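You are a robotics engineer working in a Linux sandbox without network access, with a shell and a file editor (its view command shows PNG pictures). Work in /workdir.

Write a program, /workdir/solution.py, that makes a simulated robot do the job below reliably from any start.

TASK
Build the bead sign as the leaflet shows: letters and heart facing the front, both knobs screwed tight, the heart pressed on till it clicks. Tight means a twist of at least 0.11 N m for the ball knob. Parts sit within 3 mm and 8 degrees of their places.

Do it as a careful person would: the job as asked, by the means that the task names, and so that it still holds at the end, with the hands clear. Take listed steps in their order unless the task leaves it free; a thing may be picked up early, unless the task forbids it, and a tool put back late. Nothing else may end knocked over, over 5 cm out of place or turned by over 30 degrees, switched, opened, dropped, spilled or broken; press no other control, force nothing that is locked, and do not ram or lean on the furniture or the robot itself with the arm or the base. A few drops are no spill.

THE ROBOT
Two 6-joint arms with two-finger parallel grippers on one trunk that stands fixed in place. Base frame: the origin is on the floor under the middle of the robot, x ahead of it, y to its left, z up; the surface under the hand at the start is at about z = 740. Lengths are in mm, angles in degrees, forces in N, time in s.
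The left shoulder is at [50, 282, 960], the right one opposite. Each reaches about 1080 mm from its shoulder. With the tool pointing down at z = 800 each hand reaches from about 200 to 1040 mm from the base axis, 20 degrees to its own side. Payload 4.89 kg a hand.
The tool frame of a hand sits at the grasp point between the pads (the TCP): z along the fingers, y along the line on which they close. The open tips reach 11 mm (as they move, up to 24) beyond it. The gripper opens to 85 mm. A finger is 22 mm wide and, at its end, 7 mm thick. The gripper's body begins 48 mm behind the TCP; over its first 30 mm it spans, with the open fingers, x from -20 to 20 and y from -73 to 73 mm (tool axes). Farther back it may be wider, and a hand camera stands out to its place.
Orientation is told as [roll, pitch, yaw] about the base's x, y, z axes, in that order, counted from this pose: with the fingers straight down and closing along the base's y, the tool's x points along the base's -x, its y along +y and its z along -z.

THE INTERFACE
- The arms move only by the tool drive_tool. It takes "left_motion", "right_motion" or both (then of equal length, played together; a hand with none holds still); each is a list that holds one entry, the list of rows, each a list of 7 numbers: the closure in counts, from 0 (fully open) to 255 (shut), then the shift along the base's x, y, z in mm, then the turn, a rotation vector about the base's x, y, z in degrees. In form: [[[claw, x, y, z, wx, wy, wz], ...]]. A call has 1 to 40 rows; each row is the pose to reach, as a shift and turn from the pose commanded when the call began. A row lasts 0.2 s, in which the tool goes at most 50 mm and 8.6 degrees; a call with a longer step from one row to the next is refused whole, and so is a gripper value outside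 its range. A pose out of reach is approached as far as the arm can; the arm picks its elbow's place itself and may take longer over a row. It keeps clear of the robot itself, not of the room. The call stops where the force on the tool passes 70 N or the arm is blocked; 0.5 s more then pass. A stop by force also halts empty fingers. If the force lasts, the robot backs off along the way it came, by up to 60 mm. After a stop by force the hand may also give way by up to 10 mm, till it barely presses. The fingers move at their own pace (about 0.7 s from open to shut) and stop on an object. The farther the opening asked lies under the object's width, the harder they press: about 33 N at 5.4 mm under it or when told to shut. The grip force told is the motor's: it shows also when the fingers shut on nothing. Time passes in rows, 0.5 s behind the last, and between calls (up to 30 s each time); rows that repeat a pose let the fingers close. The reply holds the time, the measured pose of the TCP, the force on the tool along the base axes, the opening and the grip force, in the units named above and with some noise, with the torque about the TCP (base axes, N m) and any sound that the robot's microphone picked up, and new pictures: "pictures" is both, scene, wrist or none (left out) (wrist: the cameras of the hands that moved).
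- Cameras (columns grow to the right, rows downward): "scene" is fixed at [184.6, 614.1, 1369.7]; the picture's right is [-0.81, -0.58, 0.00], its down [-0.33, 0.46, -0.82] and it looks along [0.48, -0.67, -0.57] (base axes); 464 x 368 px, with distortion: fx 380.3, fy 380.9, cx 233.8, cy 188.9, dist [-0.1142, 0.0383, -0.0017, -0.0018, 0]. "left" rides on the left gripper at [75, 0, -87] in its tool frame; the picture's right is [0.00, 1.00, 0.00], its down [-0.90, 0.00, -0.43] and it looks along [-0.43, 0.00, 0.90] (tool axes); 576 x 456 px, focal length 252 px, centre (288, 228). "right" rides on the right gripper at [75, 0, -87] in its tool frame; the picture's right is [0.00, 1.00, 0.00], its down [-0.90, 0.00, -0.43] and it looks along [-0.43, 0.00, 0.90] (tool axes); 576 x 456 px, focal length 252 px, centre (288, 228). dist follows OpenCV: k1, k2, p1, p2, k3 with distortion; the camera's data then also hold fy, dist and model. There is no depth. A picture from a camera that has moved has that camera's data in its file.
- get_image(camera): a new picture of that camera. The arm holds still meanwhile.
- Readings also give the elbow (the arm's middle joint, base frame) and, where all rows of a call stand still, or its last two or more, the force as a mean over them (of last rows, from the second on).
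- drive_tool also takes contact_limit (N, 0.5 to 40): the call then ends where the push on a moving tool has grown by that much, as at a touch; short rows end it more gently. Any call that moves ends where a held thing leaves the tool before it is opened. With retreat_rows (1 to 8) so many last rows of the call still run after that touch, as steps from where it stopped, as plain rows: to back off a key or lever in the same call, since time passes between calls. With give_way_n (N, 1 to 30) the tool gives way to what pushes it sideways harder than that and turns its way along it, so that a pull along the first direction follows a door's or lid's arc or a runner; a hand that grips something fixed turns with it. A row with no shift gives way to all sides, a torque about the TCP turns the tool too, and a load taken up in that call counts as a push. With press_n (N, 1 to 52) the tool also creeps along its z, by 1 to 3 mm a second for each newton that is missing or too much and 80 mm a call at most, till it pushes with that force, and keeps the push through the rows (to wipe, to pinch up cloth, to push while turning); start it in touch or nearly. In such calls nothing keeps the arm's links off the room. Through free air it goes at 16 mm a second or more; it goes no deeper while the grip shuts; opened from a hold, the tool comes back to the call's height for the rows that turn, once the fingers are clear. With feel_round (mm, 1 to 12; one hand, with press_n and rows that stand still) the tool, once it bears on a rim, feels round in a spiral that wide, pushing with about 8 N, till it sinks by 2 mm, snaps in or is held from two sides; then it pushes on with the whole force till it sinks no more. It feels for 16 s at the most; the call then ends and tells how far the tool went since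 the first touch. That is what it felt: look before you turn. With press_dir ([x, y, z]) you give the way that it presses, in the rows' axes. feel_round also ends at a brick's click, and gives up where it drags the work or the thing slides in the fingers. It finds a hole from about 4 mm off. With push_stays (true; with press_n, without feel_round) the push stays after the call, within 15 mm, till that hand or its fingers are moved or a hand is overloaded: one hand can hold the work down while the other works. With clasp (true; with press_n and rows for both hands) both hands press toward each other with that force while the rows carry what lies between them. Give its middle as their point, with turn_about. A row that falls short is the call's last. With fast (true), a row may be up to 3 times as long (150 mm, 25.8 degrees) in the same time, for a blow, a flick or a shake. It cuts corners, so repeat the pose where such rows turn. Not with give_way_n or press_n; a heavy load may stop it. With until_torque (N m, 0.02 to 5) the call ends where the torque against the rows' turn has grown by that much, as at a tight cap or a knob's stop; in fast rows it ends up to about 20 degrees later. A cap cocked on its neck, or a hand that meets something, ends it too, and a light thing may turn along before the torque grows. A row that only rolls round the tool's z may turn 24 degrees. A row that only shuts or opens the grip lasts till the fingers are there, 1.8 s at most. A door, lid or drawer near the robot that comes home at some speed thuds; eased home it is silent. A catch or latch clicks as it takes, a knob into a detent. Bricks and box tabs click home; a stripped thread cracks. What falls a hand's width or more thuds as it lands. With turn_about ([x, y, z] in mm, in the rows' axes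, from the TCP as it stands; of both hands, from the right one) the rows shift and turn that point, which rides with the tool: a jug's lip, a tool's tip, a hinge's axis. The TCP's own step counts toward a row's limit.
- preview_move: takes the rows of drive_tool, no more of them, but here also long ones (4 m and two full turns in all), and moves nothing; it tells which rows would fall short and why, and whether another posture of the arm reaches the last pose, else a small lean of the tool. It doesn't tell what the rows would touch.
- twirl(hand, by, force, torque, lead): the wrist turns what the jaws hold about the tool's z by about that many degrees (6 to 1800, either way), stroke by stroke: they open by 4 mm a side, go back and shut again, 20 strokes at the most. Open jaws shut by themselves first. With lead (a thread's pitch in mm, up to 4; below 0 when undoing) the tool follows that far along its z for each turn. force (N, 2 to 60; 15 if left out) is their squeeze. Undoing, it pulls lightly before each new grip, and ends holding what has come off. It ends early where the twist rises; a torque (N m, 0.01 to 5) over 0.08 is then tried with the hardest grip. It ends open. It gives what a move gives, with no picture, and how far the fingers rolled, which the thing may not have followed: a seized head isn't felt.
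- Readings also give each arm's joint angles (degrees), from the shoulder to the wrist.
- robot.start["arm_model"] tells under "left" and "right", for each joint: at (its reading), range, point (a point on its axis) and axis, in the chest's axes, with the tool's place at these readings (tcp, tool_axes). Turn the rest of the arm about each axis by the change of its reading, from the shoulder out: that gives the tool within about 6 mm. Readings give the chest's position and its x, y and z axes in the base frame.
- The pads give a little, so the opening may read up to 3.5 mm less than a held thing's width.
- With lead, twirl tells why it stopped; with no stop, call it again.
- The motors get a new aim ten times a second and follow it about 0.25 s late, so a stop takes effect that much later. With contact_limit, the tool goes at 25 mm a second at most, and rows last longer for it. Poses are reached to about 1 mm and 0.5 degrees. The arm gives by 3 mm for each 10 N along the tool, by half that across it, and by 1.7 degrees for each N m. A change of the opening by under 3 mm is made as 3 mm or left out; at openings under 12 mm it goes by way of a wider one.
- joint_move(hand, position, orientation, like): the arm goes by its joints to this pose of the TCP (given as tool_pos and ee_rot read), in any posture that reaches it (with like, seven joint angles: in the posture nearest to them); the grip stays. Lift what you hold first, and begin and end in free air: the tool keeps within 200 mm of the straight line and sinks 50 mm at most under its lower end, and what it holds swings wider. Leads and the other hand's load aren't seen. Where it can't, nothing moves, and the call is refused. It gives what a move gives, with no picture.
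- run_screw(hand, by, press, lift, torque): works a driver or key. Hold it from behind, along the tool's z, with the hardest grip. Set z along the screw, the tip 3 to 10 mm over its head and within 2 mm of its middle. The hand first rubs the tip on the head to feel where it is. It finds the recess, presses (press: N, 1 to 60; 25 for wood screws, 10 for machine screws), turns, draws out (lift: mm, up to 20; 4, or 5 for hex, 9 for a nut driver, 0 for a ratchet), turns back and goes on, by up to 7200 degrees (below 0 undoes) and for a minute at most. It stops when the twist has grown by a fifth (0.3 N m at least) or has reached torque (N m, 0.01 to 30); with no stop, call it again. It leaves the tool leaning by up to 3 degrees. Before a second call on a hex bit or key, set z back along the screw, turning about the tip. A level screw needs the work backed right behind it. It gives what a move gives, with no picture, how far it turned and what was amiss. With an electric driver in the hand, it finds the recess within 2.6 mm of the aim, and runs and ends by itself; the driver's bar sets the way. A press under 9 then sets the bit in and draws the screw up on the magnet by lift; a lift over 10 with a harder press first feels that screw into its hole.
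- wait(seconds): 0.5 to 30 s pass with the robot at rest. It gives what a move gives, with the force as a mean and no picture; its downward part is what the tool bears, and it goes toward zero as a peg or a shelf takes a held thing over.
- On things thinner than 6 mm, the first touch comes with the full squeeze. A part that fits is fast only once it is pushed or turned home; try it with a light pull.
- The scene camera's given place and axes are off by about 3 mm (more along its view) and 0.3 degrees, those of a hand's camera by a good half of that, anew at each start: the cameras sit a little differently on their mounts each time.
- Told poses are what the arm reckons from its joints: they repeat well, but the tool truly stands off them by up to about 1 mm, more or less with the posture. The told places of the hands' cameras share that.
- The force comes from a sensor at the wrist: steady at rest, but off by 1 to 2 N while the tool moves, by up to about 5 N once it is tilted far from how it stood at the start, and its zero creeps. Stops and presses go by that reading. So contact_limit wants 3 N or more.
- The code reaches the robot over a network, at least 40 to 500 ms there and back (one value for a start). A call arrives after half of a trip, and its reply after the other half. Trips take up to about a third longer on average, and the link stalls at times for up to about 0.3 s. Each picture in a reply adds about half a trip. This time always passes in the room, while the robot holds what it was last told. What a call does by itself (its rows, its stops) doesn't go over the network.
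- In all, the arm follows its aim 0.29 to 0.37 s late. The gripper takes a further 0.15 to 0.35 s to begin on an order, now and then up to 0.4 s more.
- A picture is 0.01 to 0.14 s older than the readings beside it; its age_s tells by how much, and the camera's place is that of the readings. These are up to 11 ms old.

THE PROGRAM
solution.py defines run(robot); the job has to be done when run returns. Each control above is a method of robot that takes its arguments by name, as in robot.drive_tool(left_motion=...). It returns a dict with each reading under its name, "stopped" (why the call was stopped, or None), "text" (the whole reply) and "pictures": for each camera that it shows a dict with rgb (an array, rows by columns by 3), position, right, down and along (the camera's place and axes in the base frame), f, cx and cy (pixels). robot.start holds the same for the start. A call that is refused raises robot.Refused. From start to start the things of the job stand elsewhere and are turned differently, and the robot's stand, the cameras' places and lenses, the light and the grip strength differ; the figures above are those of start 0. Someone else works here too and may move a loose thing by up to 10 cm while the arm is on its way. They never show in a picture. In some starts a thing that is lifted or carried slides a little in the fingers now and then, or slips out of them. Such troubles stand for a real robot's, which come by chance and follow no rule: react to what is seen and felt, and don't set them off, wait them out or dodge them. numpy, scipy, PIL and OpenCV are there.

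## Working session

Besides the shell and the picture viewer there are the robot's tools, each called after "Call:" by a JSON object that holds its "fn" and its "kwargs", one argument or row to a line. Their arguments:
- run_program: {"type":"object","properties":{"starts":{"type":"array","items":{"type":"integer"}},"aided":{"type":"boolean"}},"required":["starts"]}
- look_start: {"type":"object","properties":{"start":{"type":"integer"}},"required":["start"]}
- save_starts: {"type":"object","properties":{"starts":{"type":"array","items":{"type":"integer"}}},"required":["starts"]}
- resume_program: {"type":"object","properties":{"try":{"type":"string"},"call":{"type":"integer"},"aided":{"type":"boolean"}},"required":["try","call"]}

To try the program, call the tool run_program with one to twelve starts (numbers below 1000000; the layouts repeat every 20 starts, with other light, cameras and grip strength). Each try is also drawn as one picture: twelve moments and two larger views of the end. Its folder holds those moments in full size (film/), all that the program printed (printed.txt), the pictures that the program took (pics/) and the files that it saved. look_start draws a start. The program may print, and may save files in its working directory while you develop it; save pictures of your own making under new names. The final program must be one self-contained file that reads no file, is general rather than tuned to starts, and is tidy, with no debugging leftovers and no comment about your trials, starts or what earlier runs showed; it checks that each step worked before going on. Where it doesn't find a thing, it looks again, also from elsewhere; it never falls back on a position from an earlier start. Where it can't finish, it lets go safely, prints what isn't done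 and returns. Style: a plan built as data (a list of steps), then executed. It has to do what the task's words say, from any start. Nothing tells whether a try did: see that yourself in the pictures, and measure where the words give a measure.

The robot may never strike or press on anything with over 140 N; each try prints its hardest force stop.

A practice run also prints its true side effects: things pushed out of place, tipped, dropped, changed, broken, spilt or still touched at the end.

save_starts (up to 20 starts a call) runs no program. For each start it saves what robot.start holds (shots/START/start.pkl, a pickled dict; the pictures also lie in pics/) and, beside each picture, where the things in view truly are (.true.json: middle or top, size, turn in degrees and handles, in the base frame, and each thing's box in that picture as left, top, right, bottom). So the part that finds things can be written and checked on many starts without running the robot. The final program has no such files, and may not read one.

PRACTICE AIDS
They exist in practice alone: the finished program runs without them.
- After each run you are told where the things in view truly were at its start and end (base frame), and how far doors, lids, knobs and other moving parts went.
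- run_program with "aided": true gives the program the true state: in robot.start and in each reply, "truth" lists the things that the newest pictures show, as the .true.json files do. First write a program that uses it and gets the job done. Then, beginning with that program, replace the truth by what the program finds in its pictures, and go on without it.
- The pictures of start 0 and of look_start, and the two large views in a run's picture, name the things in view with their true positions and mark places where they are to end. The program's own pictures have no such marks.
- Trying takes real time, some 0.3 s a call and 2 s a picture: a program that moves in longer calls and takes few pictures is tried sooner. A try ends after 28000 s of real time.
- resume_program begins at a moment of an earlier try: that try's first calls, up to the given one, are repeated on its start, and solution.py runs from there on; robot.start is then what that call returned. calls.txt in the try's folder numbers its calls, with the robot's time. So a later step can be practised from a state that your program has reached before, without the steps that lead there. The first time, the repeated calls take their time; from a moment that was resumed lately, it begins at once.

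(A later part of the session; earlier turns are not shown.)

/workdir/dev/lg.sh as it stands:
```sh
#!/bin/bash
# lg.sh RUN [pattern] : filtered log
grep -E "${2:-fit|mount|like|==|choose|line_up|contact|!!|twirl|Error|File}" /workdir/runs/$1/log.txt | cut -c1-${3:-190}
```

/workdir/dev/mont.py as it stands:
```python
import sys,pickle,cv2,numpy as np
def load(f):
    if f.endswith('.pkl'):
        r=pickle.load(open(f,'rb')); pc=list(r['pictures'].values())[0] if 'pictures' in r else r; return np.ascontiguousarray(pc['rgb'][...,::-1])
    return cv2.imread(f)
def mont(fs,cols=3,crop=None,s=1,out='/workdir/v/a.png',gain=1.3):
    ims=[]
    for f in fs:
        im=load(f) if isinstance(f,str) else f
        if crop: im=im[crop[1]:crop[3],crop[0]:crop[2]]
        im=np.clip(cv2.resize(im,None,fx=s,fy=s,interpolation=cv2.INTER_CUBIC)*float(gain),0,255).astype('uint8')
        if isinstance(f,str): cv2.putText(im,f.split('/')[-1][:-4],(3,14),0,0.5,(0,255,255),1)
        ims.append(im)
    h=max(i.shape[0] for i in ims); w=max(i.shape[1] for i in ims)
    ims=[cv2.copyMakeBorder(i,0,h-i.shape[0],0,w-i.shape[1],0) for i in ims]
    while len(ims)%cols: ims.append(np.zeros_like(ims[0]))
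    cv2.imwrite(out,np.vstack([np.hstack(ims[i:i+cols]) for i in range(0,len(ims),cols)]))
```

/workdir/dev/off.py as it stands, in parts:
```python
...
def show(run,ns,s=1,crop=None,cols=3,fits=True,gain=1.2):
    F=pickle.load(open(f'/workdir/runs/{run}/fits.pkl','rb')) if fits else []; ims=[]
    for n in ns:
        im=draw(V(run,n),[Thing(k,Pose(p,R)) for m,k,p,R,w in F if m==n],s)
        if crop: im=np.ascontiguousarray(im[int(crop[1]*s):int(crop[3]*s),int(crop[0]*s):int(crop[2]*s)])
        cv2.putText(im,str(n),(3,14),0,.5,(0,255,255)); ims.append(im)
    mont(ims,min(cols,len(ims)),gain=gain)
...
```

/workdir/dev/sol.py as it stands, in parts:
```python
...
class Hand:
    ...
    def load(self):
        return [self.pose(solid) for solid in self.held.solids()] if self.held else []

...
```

```bash
cd /workdir; dev/lg.sh 013_start0 "fit.sight|choose|==|limit': [467]" 150 | sed -e "s/drive //; s/{'contact_limit': /L/" | head -32; python3 - <<'E'
import sys; sys.path.insert(0,'/workdir/dev')
from off import *
F=pickle.load(open('/workdir/runs/013_start0/fits.pkl','rb'))
ns=[m for m,k,p,R,w in F if w in('sight_load',) and 'rail' in k]
show('013_start0',list(range(ns[0]-2,ns[0]+1)),s=1.1,cols=4)
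E
```

```text
== step 14 thread (Seat(kind='white bead', x=33.0, z=102.0, tip=139.0, yaw=0.0),) call 239 t0
  choose white bead [ 684.9 -331.9  751.1] r[-0.   0.  -2.5] cost 1.1 right pick [ 684.9 -331.9  766.7] r[ 0.   0.  -2.5] direct True
  choose white bead [ 684.2 -332.1  751. ] r[-0.  -0.  -0.8] cost 0.4 right pick [ 684.2 -332.1  766.6] r[ 0.   0.  -0.8] direct True
   #244 t580 r n16 L7} p[ 684.5 -332.3  766.7] r[-0.2  0.  -1. ] F[ 0.2 -0.3  0.1] Tz0.000 w42.9 
   fit[sight_load] white bead v2 ag 0.80 d[-0.08, 0.06, 0.03] w[-0.02, -0.16, -0.01] -> [660.  -92.4 923.2] r[ -0.3   0.1 -89.9]
   fit[sight_base] base v2 ag 0.94 d[-0.21, 0.07, -0.72] w[0.02, -0.09, 0.01] -> [659.9 -59.5 739.3] r[  0.1   0.  -89.9]
   #250 t594 r n12 L4} p[660.  -92.9 891.9] r[ 0.3  0.  90.1] F[ 0.1 -0.4 -0.2] Tz-0.020 w26.9 
   #251 t596 r n7 L6} p[659.9 -93.  869. ] r[ 0.   0.4 90.1] F[-0.1  0.   0.9] Tz-0.010 w26.9 stopped in row 7 (right hand): th
   fit[sight_base] base v3 ag 0.88 d[0.21, -0.26, -0.71] w[-0.06, -0.11, 0.02] -> [660.1 -59.8 739.3] r[  0.1  -0.1 -89.9]
== step 15 thread (Seat(kind='pink bead', x=99.0, z=102.0, tip=147.0, yaw=0.0),) call 254 t600
  choose pink bead [ 489.3 -371.9  750.8] r[-0.   0.   0.1] cost 1.1 right pick [ 489.3 -371.9  766.5] r[  0.    0.  -14.9] direct True
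  choose pink bead [ 489.5 -371.5  751. ] r[-0.  -0.  -1.2] cost 0.4 right pick [ 489.5 -371.5  766.6] r[  0.    0.  -16.2] direct True
   #260 t615 r n16 L7} p[ 489.7 -371.4  766.8] r[  0.   -0.1 -16.3] F[ 0.1  0.1 -0.1] Tz-0.010 w42.9 
   fit[sight_load] pink bead v5 ag 0.87 d[0.27, 0.0, 0.02] w[0.02, -0.06, 0.0] -> [ 660.4 -159.2  922.8] r[  0.3   0.  -89.9]
   fit[sight_base] base v5 ag 0.96 d[-0.39, 1.03, -1.76] w[-0.03, -0.1, 0.02] -> [659.8 -58.7 738.2] r[  0.1  -0.  -89.9]
   #267 t630 r n12 L4} p[ 659.6 -157.5  899.5] r[ 0.1  0.3 90.1] F[ 0.4 -0.4 -0.1] Tz-0.010 w26.9 
   #268 t633 r n9 L6} p[ 659.9 -157.5  869.3] r[ 0.1  0.3 90.1] F[ 0.  -0.4  0.8] Tz0.000 w26.9 stopped in row 9 (right hand): 
   fit[sight_base] base v6 ag 0.92 d[-0.05, -0.05, -1.69] w[-0.03, -0.05, -0.03] -> [659.7 -58.8 738.3] r[  0.   -0.  -89.9]
== step 16 thread (Seat(kind='rail', x=0, z=124.0, tip=147.0, yaw=0.0),) call 271 t637
  choose rail [ 517.6 -182.8  747.2] r[ 0.  -0.  88.5] cost 0.9 right pick [ 517.6 -182.8  765.8] r[ 0.   0.  88.5] direct True
  choose rail [ 516.8 -204.5  746.9] r[-0.  -0.  88.5] cost 0.7 right pick [ 516.8 -204.5  765.8] r[ 0.   0.  88.5] direct True
  choose rail [ 517.2 -180.8  746.6] r[ 0.  -0.  88.6] cost 0.7 right pick [ 517.2 -180.8  765.8] r[ 0.   0.  88.6] direct True
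  choose rail [ 516.6 -205.5  747.2] r[ 0.  -0.  88.6] cost 0.7 right pick [ 516.6 -205.5  765.8] r[ 0.   0.  88.6] direct True
  choose rail [ 517.3 -176.2  748.1] r[ 0.  -0.  88.6] cost 0.7 right pick [ 517.3 -176.2  766.3] r[ 0.   0.  88.6] direct True
  choose rail [ 516.4 -211.   746.9] r[-0.  -0.  88.6] cost 0.7 right pick [ 516.4 -211.   765.8] r[ 0.   0.  88.6] direct True
  choose rail [ 516.4 -211.   747. ] r[-0.  -0.  88.5] cost 0.7 right pick [ 516.4 -211.   765.8] r[ 0.   0.  88.5] direct True
   #286 t662 r n16 L7} p[ 516.7 -211.2  765.6] r[ 0.1  0.  88.3] F[ 0.  -0.1 -0.1] Tz0.000 w47.6 
   fit[sight_load] rail v13 ag 0.82 d[-0.82, 0.09, -0.01] w[-0.0, -0.04, -0.2] -> [614.7 -58.8 919.2] r[ -0.1   0.  -89.8]
   fit[sight_base] base v13 ag 0.90 d[0.36, -0.63, -0.73] w[0.06, -0.06, 0.04] -> [660.1 -59.4 739.3] r[  0.1   0.1 -89.8]
   #292 t674 r n12 L4} p[660.1 -60.4 905.9] r[ 0.  -0.5 90. ] F[ 0.  -0.2  0.7] Tz-0.020 w32.0 stopped in row 10 (right hand): 
   #295 t679 r n12 L4} p[660.1 -60.4 905.8] r[-0.3 -0.5 90.1] F[-0.1 -0.2  0.2] Tz0.020 w32.0 stopped in row 10 (right hand): t
   #298 t684 r n12 L4} p[659.8 -60.5 905.8] r[-0.2 -0.2 90.2] F[ 0.2 -0.6  0.1] Tz-0.010 w32.0 stopped in row 10 (right hand): 
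```

View /workdir/v/a.png

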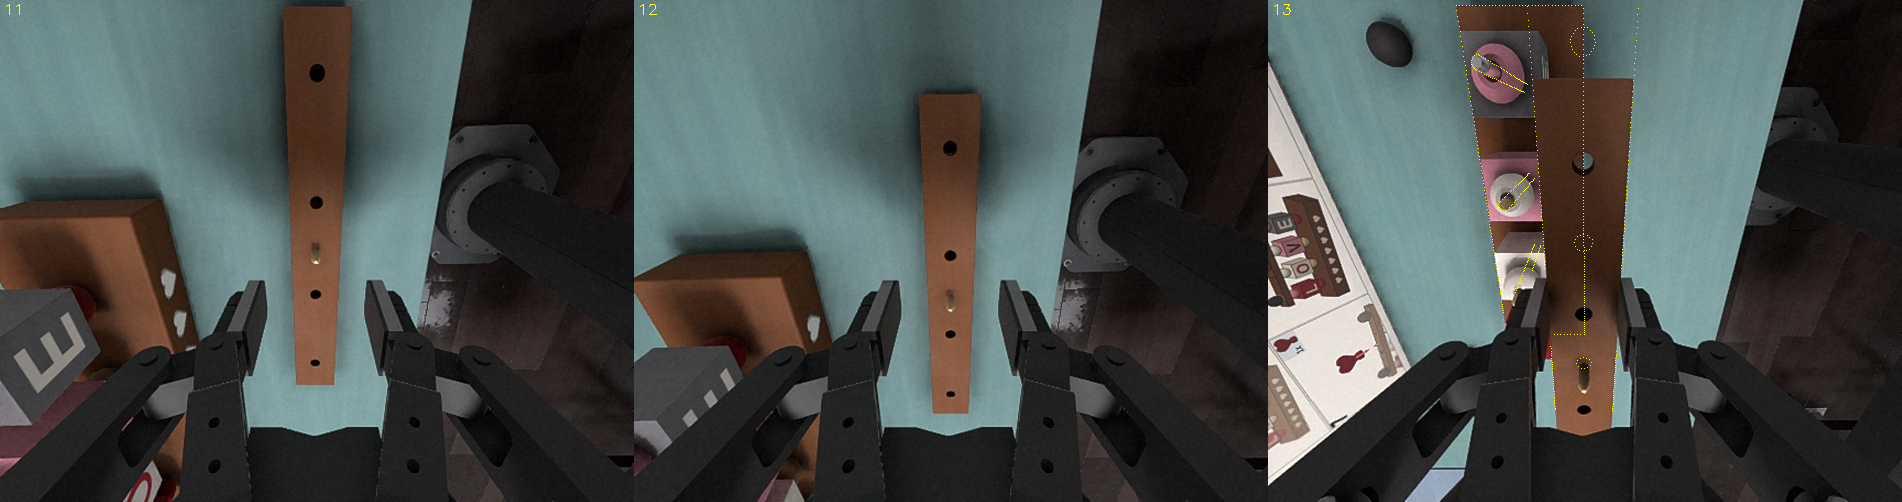

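```bash
cd /workdir && wc -l src/*.py dev/*.py && cat src/a_vision.py
```

```text
   554 src/a_vision.py
   252 src/b_hand.py
   429 src/c_job.py
    15 dev/build.py
    28 dev/col.py
    75 dev/fit0.py
    61 dev/fit1.py
    29 dev/heartfit.py
    93 dev/hooks.py
    31 dev/lib0.py
    17 dev/mont.py
    33 dev/off.py
     9 dev/sheet.py
  1235 dev/sol.py
    40 dev/tdet.py
    11 dev/x1.py
    20 dev/x2.py
  2932 total
"""Builds the bead-and-block sign.

Everything is found with the hand cameras: colour blobs are matched to solid models of the
parts, and the models' edges are then fitted to the picture. Units: mm, degrees, N.
"""
import functools
import itertools
import math
from dataclasses import dataclass, field

import cv2
import numpy as np
from scipy.spatial.transform import Rotation

# ---------------------------------------------------------------- the kit

TABLE = 740.0
BASE_HEIGHT, BEAD_HEIGHT, BLOCK_SIZE, RAIL_HEIGHT, PEG_HEIGHT = 38.0, 22.0, 42.0, 14.0, 14.0
ROD_X = (-99.0, -33.0, 33.0, 99.0)          # left to right, seen from the front
ROD_TOP = (147.0, 139.0, 139.0, 147.0)      # above the table
UP = np.array([0.0, 0.0, 1.0])


# ---------------------------------------------------------------- geometry

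def turn(vector):
    return Rotation.from_rotvec(np.asarray(vector, float), degrees=True).as_matrix()


def turn_vector(matrix):
    return Rotation.from_matrix(matrix).as_rotvec(degrees=True)


def unit(vector):
    return vector / max(np.linalg.norm(vector), 1e-9)


def bearing(vector):
    return math.degrees(math.atan2(vector[1], vector[0]))


def wrap(angle, period=360.0):
    return (angle + period / 2) % period - period / 2


def angle_between(a, b):
    return math.degrees(math.acos(np.clip(unit(a) @ unit(b), -1, 1)))


@dataclass(eq=False)
class Pose:
    p: np.ndarray
    R: np.ndarray = field(default_factory=lambda: np.eye(3))

    def __post_init__(self):
        self.p = np.array(self.p, float)

    def __matmul__(self, other):
        return Pose(self.p + self.R @ other.p, self.R @ other.R)

    def __call__(self, points):
        return np.asarray(points, float) @ self.R.T + self.p

    def inverse(self):
        return Pose(-self.R.T @ self.p, self.R.T)

    def shifted(self, shift):
        return Pose(self.p + shift, self.R)

    @property
    def yaw(self):
        return bearing(self.R[:, 0])

    @property
    def tilt(self):
        return angle_between(self.R[:, 2], UP)


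# ---------------------------------------------------------------- solid models

def box(x, y, z0, z1):
    return np.array([[i * x, j * y, k] for i in (-1, 1) for j in (-1, 1) for k in (z0, z1)], float)


def ring(radius, z, x=0.0, count=32):
    a = np.linspace(0, 2 * np.pi, count, endpoint=False)
    return np.column_stack([x + radius * np.cos(a), radius * np.sin(a), np.full(count, float(z))])


def lathe(profile, x=0.0):
    return np.vstack([ring(radius, z, x) for radius, z in profile])


def ball(radius, z0, z1, rings):
    a = np.linspace(math.asin(z0 / radius), math.asin(z1 / radius), rings)
    return lathe(zip(radius * np.cos(a), radius * np.sin(a)))


def lobe(side):
    outline = np.vstack([ring(14.0, 0, 11.8 * side)[:, :2], [[0, -32.2]]])
    return np.array([[x, y, z] for y, z in outline for x in (-6.0, 6.0)])


@dataclass(eq=False)
class Shape:
    """Convex solids of the part's colour, with holes and pins. The origin is where it is gripped."""
    solids: list
    foot: float                                 # how far the underside lies below the origin
    width: float                                # between the fingers
    bite: float                                 # how far the finger tips should reach past the origin
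    period: float = 0.0                         # turn about z after which it looks the same; 0: round
    holes: list = field(default_factory=list)   # rim points and the way that the mouth faces
    pins: list = field(default_factory=list)

    def __post_init__(self):
        self.points = np.vstack(self.solids)
        self.faces = []     # of a box: corners and normal
        if len(self.points) == 8:
            self.faces = [(self.points[self.points @ normal == (self.points @ normal).max()], normal)
                          for normal in np.vstack([np.eye(3), -np.eye(3)])]
        low, high = self.points.min(axis=0), self.points.max(axis=0)
        spans = [np.linspace(a, b, 2 + int((b - a) / 12)) for a, b in zip(low, high)]
        self.probes = np.stack(np.meshgrid(*spans), axis=-1).reshape(-1, 3)

    def resting(self, xy, R):
        height = self.foot if R[2, 2] > 0.99 else -(self.points @ R[2]).min()
        return Pose([xy[0], xy[1], TABLE + height], R)


def bore(radius, z0, z1, x=0.0):
    return [(ring(radius, z0, x, 16), -UP), (ring(radius, z1, x, 16), UP)]


BEAD = Shape([ball(13.5, -11, 11, 11)], 11.0, 27.0, 8.0, holes=bore(3.5, -10, 10))
KNOB = Shape([ball(15, -13, 15, 11)], 13.0, 30.0, 8.0, holes=[(ring(3.5, -13, 0, 16), -UP)])
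BLOCK = Shape([box(21, 21, -21, 21)], 21.0, 42.0, -3.0, 90.0, bore(3.5, -21, 21))
RAIL = Shape([box(125, 16, -RAIL_HEIGHT / 2, RAIL_HEIGHT / 2)], RAIL_HEIGHT / 2, 32.0, 5.0, 180.0,
             [hole for x in ROD_X for hole in bore(3.7, -RAIL_HEIGHT / 2, RAIL_HEIGHT / 2, x)])
HEART = Shape([lobe(-1), lobe(1), lathe([(13.0, -42), (12.7, -33.5), (7.2, -24.3)])], 42.0, 51.6, 6.0,
              360.0, [(ring(3.6, -42, 0, 16), -UP)])
RODS = [lathe([(3, BASE_HEIGHT), (3, top - taper), (end, top + 0.7)], x)
        for x, top, taper, end in zip(ROD_X, ROD_TOP, (0.5, 3, 3, 0.5), (2.1, 1.3, 1.3, 2.1))]
BASE = Shape([box(150, 45, 2, BASE_HEIGHT)], 0.0, 90.0, 0.0, 180.0, pins=RODS)

KINDS = {   # name: shape, colour, how many
    "base": (BASE, "brown", 1), "rail": (RAIL, "brown", 1), "heart": (HEART, "red", 1),
    "knob": (KNOB, "black", 2),
    "red bead": (BEAD, "red", 2), "beige bead": (BEAD, "beige", 2),
    "pink bead": (BEAD, "pink", 2), "white bead": (BEAD, "white", 2),
    "L block": (BLOCK, "red", 1), "O block": (BLOCK, "white", 1),
    "V block": (BLOCK, "pink", 1), "E block": (BLOCK, "grey", 1),
}

# Hues as log(R/G), log(B/G), counted from the hue of the teal table top.
HUES = {"table": (0.0, 0.0), "blue": (0.12, 0.22), "plain": (0.26, 0.0), "beige": (0.39, -0.26),
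        "brown": (0.64, -0.33), "pink": (0.61, 0.11), "red": (1.25, 0.16)}
HUE_INDEX = {name: i for i, name in enumerate(HUES)}
HUE_INDEX.update(white=HUE_INDEX["plain"], grey=HUE_INDEX["plain"], black=HUE_INDEX["plain"])


# ---------------------------------------------------------------- pictures

CAMERA_AXES = turn([0, -25.5, 0]) @ turn([0, 0, 90])
CAMERA_MOUNT = Pose([75, 0, -87], CAMERA_AXES)


def tip_reach(opening):
    """How far the finger tips stand beyond the TCP."""
    return float(np.interp(opening, [0, 18, 28, 41, 51, 68, 85], [24.3, 24.1, 23.6, 22.5, 20.8, 16.7, 10.9]))


def gripper_solids(opening):
    """The gripper as convex solids in the tool frame."""
    tip, half = tip_reach(opening), opening / 2

    def slab(x, side, corners):
        return np.array([[i * x, side * y, z] for i in (-1, 1) for y, z in corners])

    solids = [box(20, 20, -70, -52), lathe([(38, -66), (38, -100)])]
    for side in (-1, 1):
        knuckle = (half + 33, tip - 52)
        solids += [slab(11, side, [(half, tip), (half + 7, tip), (half + 7, tip - 38), (half, tip - 38)]),
                   slab(8, side, [(half + 7, tip - 8), (half + 12, tip - 10), (half + 14, tip - 38),
                                  (half + 7, tip - 38)]),
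                   slab(19, side, [(half + 2, tip - 42), (half + 13, tip - 42), (20, -80), (8, -80)]),
                   slab(14, side, [(half + 10, tip - 43), (knuckle[0], tip - 45), knuckle,
                                   (half / 3 + 55, -85), (20, -85)])]
    return solids


@dataclass(eq=False)
class Camera:
    """What is learnt about a hand's camera while the job runs."""
    mount: Pose = field(default_factory=lambda: CAMERA_MOUNT)
    table_hue: np.ndarray = None


class View:
    """One picture of a hand's camera, with its pixels sorted by hue."""

    def __init__(self, picture, tcp, opening, camera):
        axes = np.column_stack([picture["right"], picture["down"], picture["along"]])
        self.tool = Pose(tcp, turn(turn_vector(axes @ CAMERA_AXES.T)))
        self.camera = camera
        self.focal = picture["f"]
        self.centre = np.array([picture["cx"], picture["cy"]]) - 0.5
        self.rgb = np.asarray(picture["rgb"], np.float32)[..., :3]
        self.size = self.rgb.shape[:2]

        hidden = self.paint([self.tool(solid) for solid in gripper_solids(opening)])
        hidden[[0, -1]] = hidden[:, [0, -1]] = 1
        self.margin = cv2.distanceTransform(1 - hidden, cv2.DIST_L2, 3)

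        logs = np.log(cv2.GaussianBlur(self.rgb, (0, 0), 0.9) + 4)
        self.light = logs[..., 1]
        hue = logs[..., [0, 2]] - logs[..., [1]]
        if camera.table_hue is None:
            teal = (hue[..., 0] < -0.11) & (np.abs(hue[..., 1]) < 0.14) & (self.light > 3.6)
            camera.table_hue = np.median(hue[teal], axis=0)
        hue -= camera.table_hue
        self.hues = np.argmin([np.hypot(hue[..., 0] - a, hue[..., 1] - b) for a, b in HUES.values()], axis=0)

    @property
    def eye(self):
        return self.tool @ self.camera.mount

    def project(self, points):
        local = self.eye.inverse()(points)
        return self.centre + self.focal * local[..., :2] / np.maximum(local[..., 2:], 5.0)

    def at_height(self, pixel, z):
        eye = self.eye
        ray = eye.R @ np.append((np.asarray(pixel) - self.centre) / self.focal, 1.0)
        return eye.p + ray * (z - eye.p[2]) / min(ray[2], -1e-3)

    def paint(self, solids, window=None):
        """Mask of convex solids, in the whole picture or a window (left, top, width, height) of it."""
        left, top, width, height = window or (0, 0, self.size[1], self.size[0])
        mask = np.zeros((height, width), np.uint8)
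        for solid in solids:
            pixels = np.clip(self.project(solid) - (left, top), -1e4, 1e4)
            cv2.fillConvexPoly(mask, cv2.convexHull(np.round(pixels * 8).astype(np.int32)), 1, shift=3)
        return mask

    def nearness(self, solids):
        """For each pixel, how far away the nearest solid in or next to it begins."""
        depth = np.full(self.size, np.inf, np.float32)
        for solid in solids:
            near = np.linalg.norm(np.vstack([solid, solid.mean(axis=0)]) - self.eye.p, axis=1).min()
            np.minimum(depth, near, out=depth, where=self.paint([solid]) > 0)
        return cv2.erode(depth, np.ones((5, 5)))

    def lookup(self, image, pixels):
        """Nearest pixel values; the border's outside the picture."""
        u = np.clip(np.round(pixels[..., 0]), 0, self.size[1] - 1).astype(int)
        v = np.clip(np.round(pixels[..., 1]), 0, self.size[0] - 1).astype(int)
        return image[v, u]

    def colours(self, pixels):
        return cv2.remap(self.rgb, pixels.astype(np.float32), None, cv2.INTER_CUBIC,
                         borderMode=cv2.BORDER_REPLICATE)

    def in_sight(self, points, nearness=None):
        pixels = self.project(points)
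        seen = self.lookup(self.margin, pixels) > 4
        if nearness is not None:
            seen &= np.linalg.norm(points - self.eye.p, axis=-1) < self.lookup(nearness, pixels)
        return seen

    def share(self, points, colour):
        """The share of the visible points that show this colour; nan where most are hidden."""
        seen = self.in_sight(points)
        if seen.mean() < 0.3:
            return math.nan
        return float(np.mean(self.lookup(self.hues, self.project(points))[seen] == HUE_INDEX[colour]))


# ---------------------------------------------------------------- fitting models to edges

def contour(view, points, spacing=3.0):
    """Points along the outline of a convex solid, with their outward normals in the picture."""
    pixels = view.project(points)
    hull = cv2.convexHull(pixels.astype(np.float32), returnPoints=False)[:, 0]
    hull = np.append(hull, hull[0])
    sides = np.diff(pixels[hull], axis=0)
    lengths = np.linalg.norm(sides, axis=1) + 1e-9
    ends = np.cumsum(lengths)
    along = np.linspace(0, ends[-1], int(np.clip(ends[-1] / spacing, 12, 400)), endpoint=False)
    side = np.searchsorted(ends, along, side="right")
    part = (1 - (ends[side] - along) / lengths[side])[:, None]
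    normals = sides[side][:, ::-1] * (1, -1) / lengths[side, None]
    return points[hull[side]] * (1 - part) + points[hull[side + 1]] * part, normals


def model_edges(view, shape, pose, nearness):
    """Visible edge points of a shape, their normals, and which of them are its outer outline."""
    def facing_camera(outlines, least):
        return [pose(outline) for outline, normal in outlines
                if (pose.R @ normal) @ unit(view.eye.p - pose(outline.mean(axis=0))) > least]

    solids = [pose(solid) for solid in shape.solids]
    whole = view.paint(solids)
    edges = []
    for outline in facing_camera(shape.faces, 0.3) or solids:
        points, normals = contour(view, outline)
        outer = view.lookup(whole, view.project(points) + 2 * normals) == 0
        keep = outer | bool(shape.faces)
        edges.append((points[keep], normals[keep], outer[keep]))
    for outline in facing_camera(shape.holes, 0.45):
        points, normals = contour(view, outline)
        edges.append((points, normals, np.zeros(len(points), bool)))
    for pin in shape.pins:
        points, normals = contour(view, pose(pin), 1.5)
        keep = pose.inverse()(points)[:, 2] > pin[:, 2].min() + 3
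        edges.append((points[keep], normals[keep], np.zeros(keep.sum(), bool)))
    points, normals, outer = (np.concatenate(column) for column in zip(*edges))
    seen = view.in_sight(points, nearness)
    return points[seen], normals[seen], outer[seen]


def find_edges(view, pixels, normals, outer, colour, span):
    """Offsets along the normals to the likeliest colour edges, and whether there is one."""
    steps = np.arange(-span - 2, span + 2.1, 0.5)
    lines = pixels[:, None] + steps[None, :, None] * normals[:, None]
    sideways = normals[:, None, ::-1] * (1, -1)
    profile = sum(view.colours(lines + k * sideways) for k in (-1, 0, 1)) / 3
    slope = np.linalg.norm(profile[:, 4:] - profile[:, :-4], axis=2)
    steps, lines = steps[2:-2], lines[:, 2:-2]

    def own(offset):
        return view.lookup(view.hues, lines + offset * normals[:, None]) == HUE_INDEX[colour]

    plausible = np.where(outer[:, None], (0.25 + own(-2.5)) * (1.25 - own(2.5)), 1.0)
    score = slope * plausible * np.exp(-0.5 * (steps / span) ** 2)
    rows, last = np.arange(len(pixels)), len(steps) - 2
    peak = score[:, 1:-1].argmax(axis=1) + 1
    for _ in range(3):
        peak = np.clip(peak - 1 + np.argmax([slope[rows, peak + k] for k in (-1, 0, 1)], axis=0), 1, last)
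    before, top, after = (slope[rows, peak + k] for k in (-1, 0, 1))
    fraction = np.clip(0.5 * (before - after) / np.minimum(before - 2 * top + after, -1e-6), -1, 1)
    return steps[peak] + 0.5 * fraction, top > 7


def fit(views, kind, pose, slack, spans=(6, 4, 2.5, 2, 2), screens=(), axes=None, calibrate=False):
    """Fits a part's pose to its edges in the views; returns it with the share of edges that agree.

    slack: how far the pose may be off, as shifts and turns along the axes (else the base frame's).
    screens: solids that may hide the part. With calibrate, the camera's mount is fitted too.
    """
    shape, colour, _ = KINDS[kind]
    spread = np.array([*slack, 0.2] + ([3, 3, 3, 0.4, 0.4, 0.4] if calibrate else []), float)
    state = np.zeros(len(spread))   # pose, outward bias of the edges in pixels, mount
    camera, start, agreeing = views[0].camera, pose, 0.0
    mount, axes = camera.mount, np.eye(3) if axes is None else axes
    nearnesses = [view.nearness(screens) if screens else None for view in views]
    for span in spans:
        jacobians, offsets, total = [], [], 0
        for view, nearness in zip(views, nearnesses):
            points, normals, outer = model_edges(view, shape, pose, nearness)
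            if len(points) < 8:
                continue
            eye = view.eye
            offset, found = find_edges(view, view.project(points), normals, outer, colour, span)
            local = eye.inverse()(points)
            pull = np.column_stack([normals, -(normals * local[:, :2]).sum(axis=1) / local[:, 2]])
            pull *= view.focal / local[:, 2:]
            own = pull @ eye.R.T @ axes
            columns = [own, np.radians(np.cross((points - pose.p) @ axes, own)), outer[:, None]]
            if calibrate:
                columns += [-pull, -np.radians(np.cross(local, pull))]
            jacobians.append(np.hstack(columns)[found])
            offsets.append((offset - state[6] * outer)[found])
            total += np.sum(outer | found)
        if sum(map(len, offsets)) < 8:
            return start, 0.0
        jacobian, offset = np.vstack(jacobians), np.concatenate(offsets)
        step = np.zeros(len(state))
        for scale in (span / 2, span / 3, span / 5, span / 6):
            weight = 4.0 / (1 + ((offset - jacobian @ step) / scale) ** 2)
            step = np.linalg.solve(jacobian.T @ (jacobian * weight[:, None]) + np.diag(spread ** -2.0),
                                   jacobian.T @ (weight * offset) - state / spread ** 2)
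        state += step
        pose = Pose(start.p + axes @ state[:3], turn(axes @ state[3:6]) @ start.R)
        if calibrate:
            camera.mount = mount @ Pose(state[7:10], turn(state[10:13]))
        agreeing = float(np.sum(np.abs(offset - jacobian @ step) < 0.8)) / total
    return pose, agreeing


ON_TABLE = (10, 10, 0.4, 0.03, 0.03, 10)


# ---------------------------------------------------------------- finding things on the table

@dataclass(eq=False)
class Thing:
    kind: str
    pose: Pose
    score: float = 0.0
    view: View = None       # the latest picture that showed it
    read: bool = False      # whether its front is known
    blank: set = field(default_factory=set)     # its sides that are known to be plain

    @property
    def shape(self):
        return KINDS[self.kind][0]

    def solids(self):
        return [self.pose(solid) for solid in self.shape.solids]


HEART_LYING = turn([0, 98.5, 0])


def ways_to_lie(shape):
    if shape is HEART:
        return [turn([0, 0, yaw]) @ HEART_LYING for yaw in range(0, 360, 12)]
    if shape.period:
        return [turn([0, 0, yaw]) for yaw in np.linspace(0, shape.period, int(shape.period / 6), endpoint=False)]
    return [np.eye(3)]


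def match_blob(view, blob, window, kind):
    """The resting pose in which a kind of part best covers a blob, and how well it does."""
    shape = KINDS[kind][0]
    middle = np.argwhere(blob).mean(axis=0)[::-1] + window[:2]
    best = Thing(kind, None)
    for R in ways_to_lie(shape):
        z = shape.resting((0, 0), R).p[2]
        pose = shape.resting(view.at_height(middle, z), R)
        for _ in range(2):
            mask = view.paint([pose(solid) for solid in shape.solids], window)
            if not mask.any():
                return best
            overlap = (mask & blob).sum() / (mask | blob).sum()
            if overlap > best.score:
                best = Thing(kind, pose, overlap, view)
            drawn = np.argwhere(mask).mean(axis=0)[::-1] + window[:2]
            pose = pose.shifted(view.at_height(middle, z) - view.at_height(drawn, z))
        if not 0.35 < mask.sum() / blob.sum() < 2.8:
            break
    return best


def blobs(view, hue):
    """Whole blobs of a hue that lie on the table: mask, window, and lightness against the table."""
    mask = ((view.hues == HUE_INDEX[hue]) & (view.margin > 3)).astype(np.uint8)
    mask = cv2.morphologyEx(mask, cv2.MORPH_OPEN, np.ones((3, 3)))
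    for outline in cv2.findContours(mask, cv2.RETR_EXTERNAL, cv2.CHAIN_APPROX_NONE)[0]:
        if cv2.contourArea(outline) < 40 or view.lookup(view.margin, outline[:, 0]).min() < 4.5:
            continue
        x, y, w, h = cv2.boundingRect(outline)
        pad = 8 + max(w, h) // 4
        left, top = max(x - pad, 0), max(y - pad, 0)
        area = np.s_[top:y + h + pad, left:x + w + pad]
        blob = np.zeros(mask[area].shape, np.uint8)
        cv2.drawContours(blob, [outline - (left, top)], -1, 1, -1)
        around = cv2.dilate(blob, np.ones((15, 15))) > cv2.dilate(blob, np.ones((5, 5)))
        table = around & (view.hues[area] == HUE_INDEX["table"])
        if table.sum() > 0.35 * around.sum():
            inside = view.light[area][cv2.erode(blob, np.ones((3, 3))) > 0]
            lightness = np.percentile(inside, 65) - np.percentile(view.light[area][table], 75)
            if lightness < -0.3:    # blur lets the brighter table eat into a dark part's hue
                rgb = view.rgb[area]
                own, other = np.median(rgb[blob > 0], axis=0), np.median(rgb[table], axis=0)
                nearer = np.linalg.norm(rgb - own, axis=2) < np.linalg.norm(rgb - other, axis=2)
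                blob = blob | (cv2.dilate(blob, np.ones((3, 3))) & nearer)
            yield blob, (left, top, blob.shape[1], blob.shape[0]), lightness


def detect(view):
    """The parts that lie wholly visible on the table."""
    found = []
    for hue in ("brown", "red", "pink", "beige", "plain"):
        for blob, window, lightness in blobs(view, hue):
            colour = hue
            if hue == "plain":
                colour = "white" if lightness > 0.2 else "grey" if lightness > -0.55 else "black"
            convex = np.zeros_like(blob)
            cv2.fillConvexPoly(convex, cv2.convexHull(cv2.findNonZero(blob)), 1)
            matches = [match_blob(view, blob if shape is HEART else convex, window, kind)
                       for kind, (shape, own, _) in KINDS.items() if own == colour]
            matches = [thing for thing in matches if thing.score > 0.65]
            for thing in matches:
                thing.pose, agreeing = fit([view], thing.kind, thing.pose, ON_TABLE, (5, 3, 2, 2))
                thing.score = (thing.score + agreeing) / 2
            best = max(matches, key=lambda thing: thing.score, default=None)
            if best and best.score > 0.62:
                found.append(best)
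    return found


# ---------------------------------------------------------------- telling the front

STROKES = {
    "L": [[(-6, 11), (-6, -11), (8, -11)]],
    "O": [[(10.5 * math.cos(a), 11.5 * math.sin(a)) for a in np.linspace(0, 2 * np.pi, 24)]],
    "V": [[(-9, 11), (0, -11), (9, 11)]],
    "E": [[(8, 11), (-7, 11), (-7, -11), (8, -11)], [(-7, 0), (7, 0)]],
}


def likeness(view, points, pattern):
    """How well a pattern shows at the points of a face."""
    colours = view.colours(view.project(points)[None])[0]
    colours = colours - colours.mean(axis=0)
    pattern = unit(pattern - pattern.mean())
    return float(np.linalg.norm(pattern @ colours) / math.sqrt((colours ** 2).sum() + 50 * len(colours)))


def face_grid(half_width, y, z0, z1):
    x, z = np.meshgrid(np.arange(-half_width, half_width + 1), np.arange(z0, z1 + 1))
    return np.dstack([x, np.full(x.shape, y), z]).astype(float)


@functools.cache
def front_face(kind):
    """Points on the front of the base or of a block, and the hearts or the letter there."""
    if kind == "base":
        face = face_grid(125, -45, 10, 30)
        pattern = (np.abs(face[..., 0]) < 110) & (np.hypot(wrap(face[..., 0], 33), face[..., 2] - 20) < 8)
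    else:
        face = face_grid(17, -21, -17, 17)
        pattern = np.zeros(face.shape[:2], np.uint8)
        for stroke in STROKES[kind[0]]:
            cv2.polylines(pattern, [np.round(np.array(stroke) + 17).astype(np.int32)], False, 1, 4)
    return face.reshape(-1, 3), cv2.GaussianBlur(pattern.astype(np.float32), (0, 0), 1.5).ravel()


def open_sides(thing):
    """The poses that the thing may have as long as its front isn't known."""
    return {yaw: Pose(thing.pose.p, thing.pose.R @ turn([0, 0, yaw]))
            for yaw in range(0, 360, int(thing.shape.period)) if yaw not in thing.blank}


def read_front(view, thing, screens):
    """Turns a block's or the base's pose so that its letter or its hearts face -y, once that can be told."""
    face, pattern = front_face(thing.kind)
    nearness = view.nearness(screens)
    for yaw, pose in open_sides(thing).items():
        points = pose(face)
        ray = view.eye.p - points.mean(axis=0)
        squareness = -pose.R[:, 1] @ unit(ray)
        seen = view.in_sight(points, nearness)
        if squareness < 0.25 or seen.mean() < (0.5 if thing.shape is BASE else 0.95):
            continue
        score = likeness(view, points[seen], pattern[seen])
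        if score > 0.48:
            thing.pose, thing.read = pose, True
            return
        if score < 0.25 and squareness / np.linalg.norm(ray) > 1 / 1300:
            thing.blank.add(yaw)
    if not open_sides(thing):
        thing.blank.clear()
```

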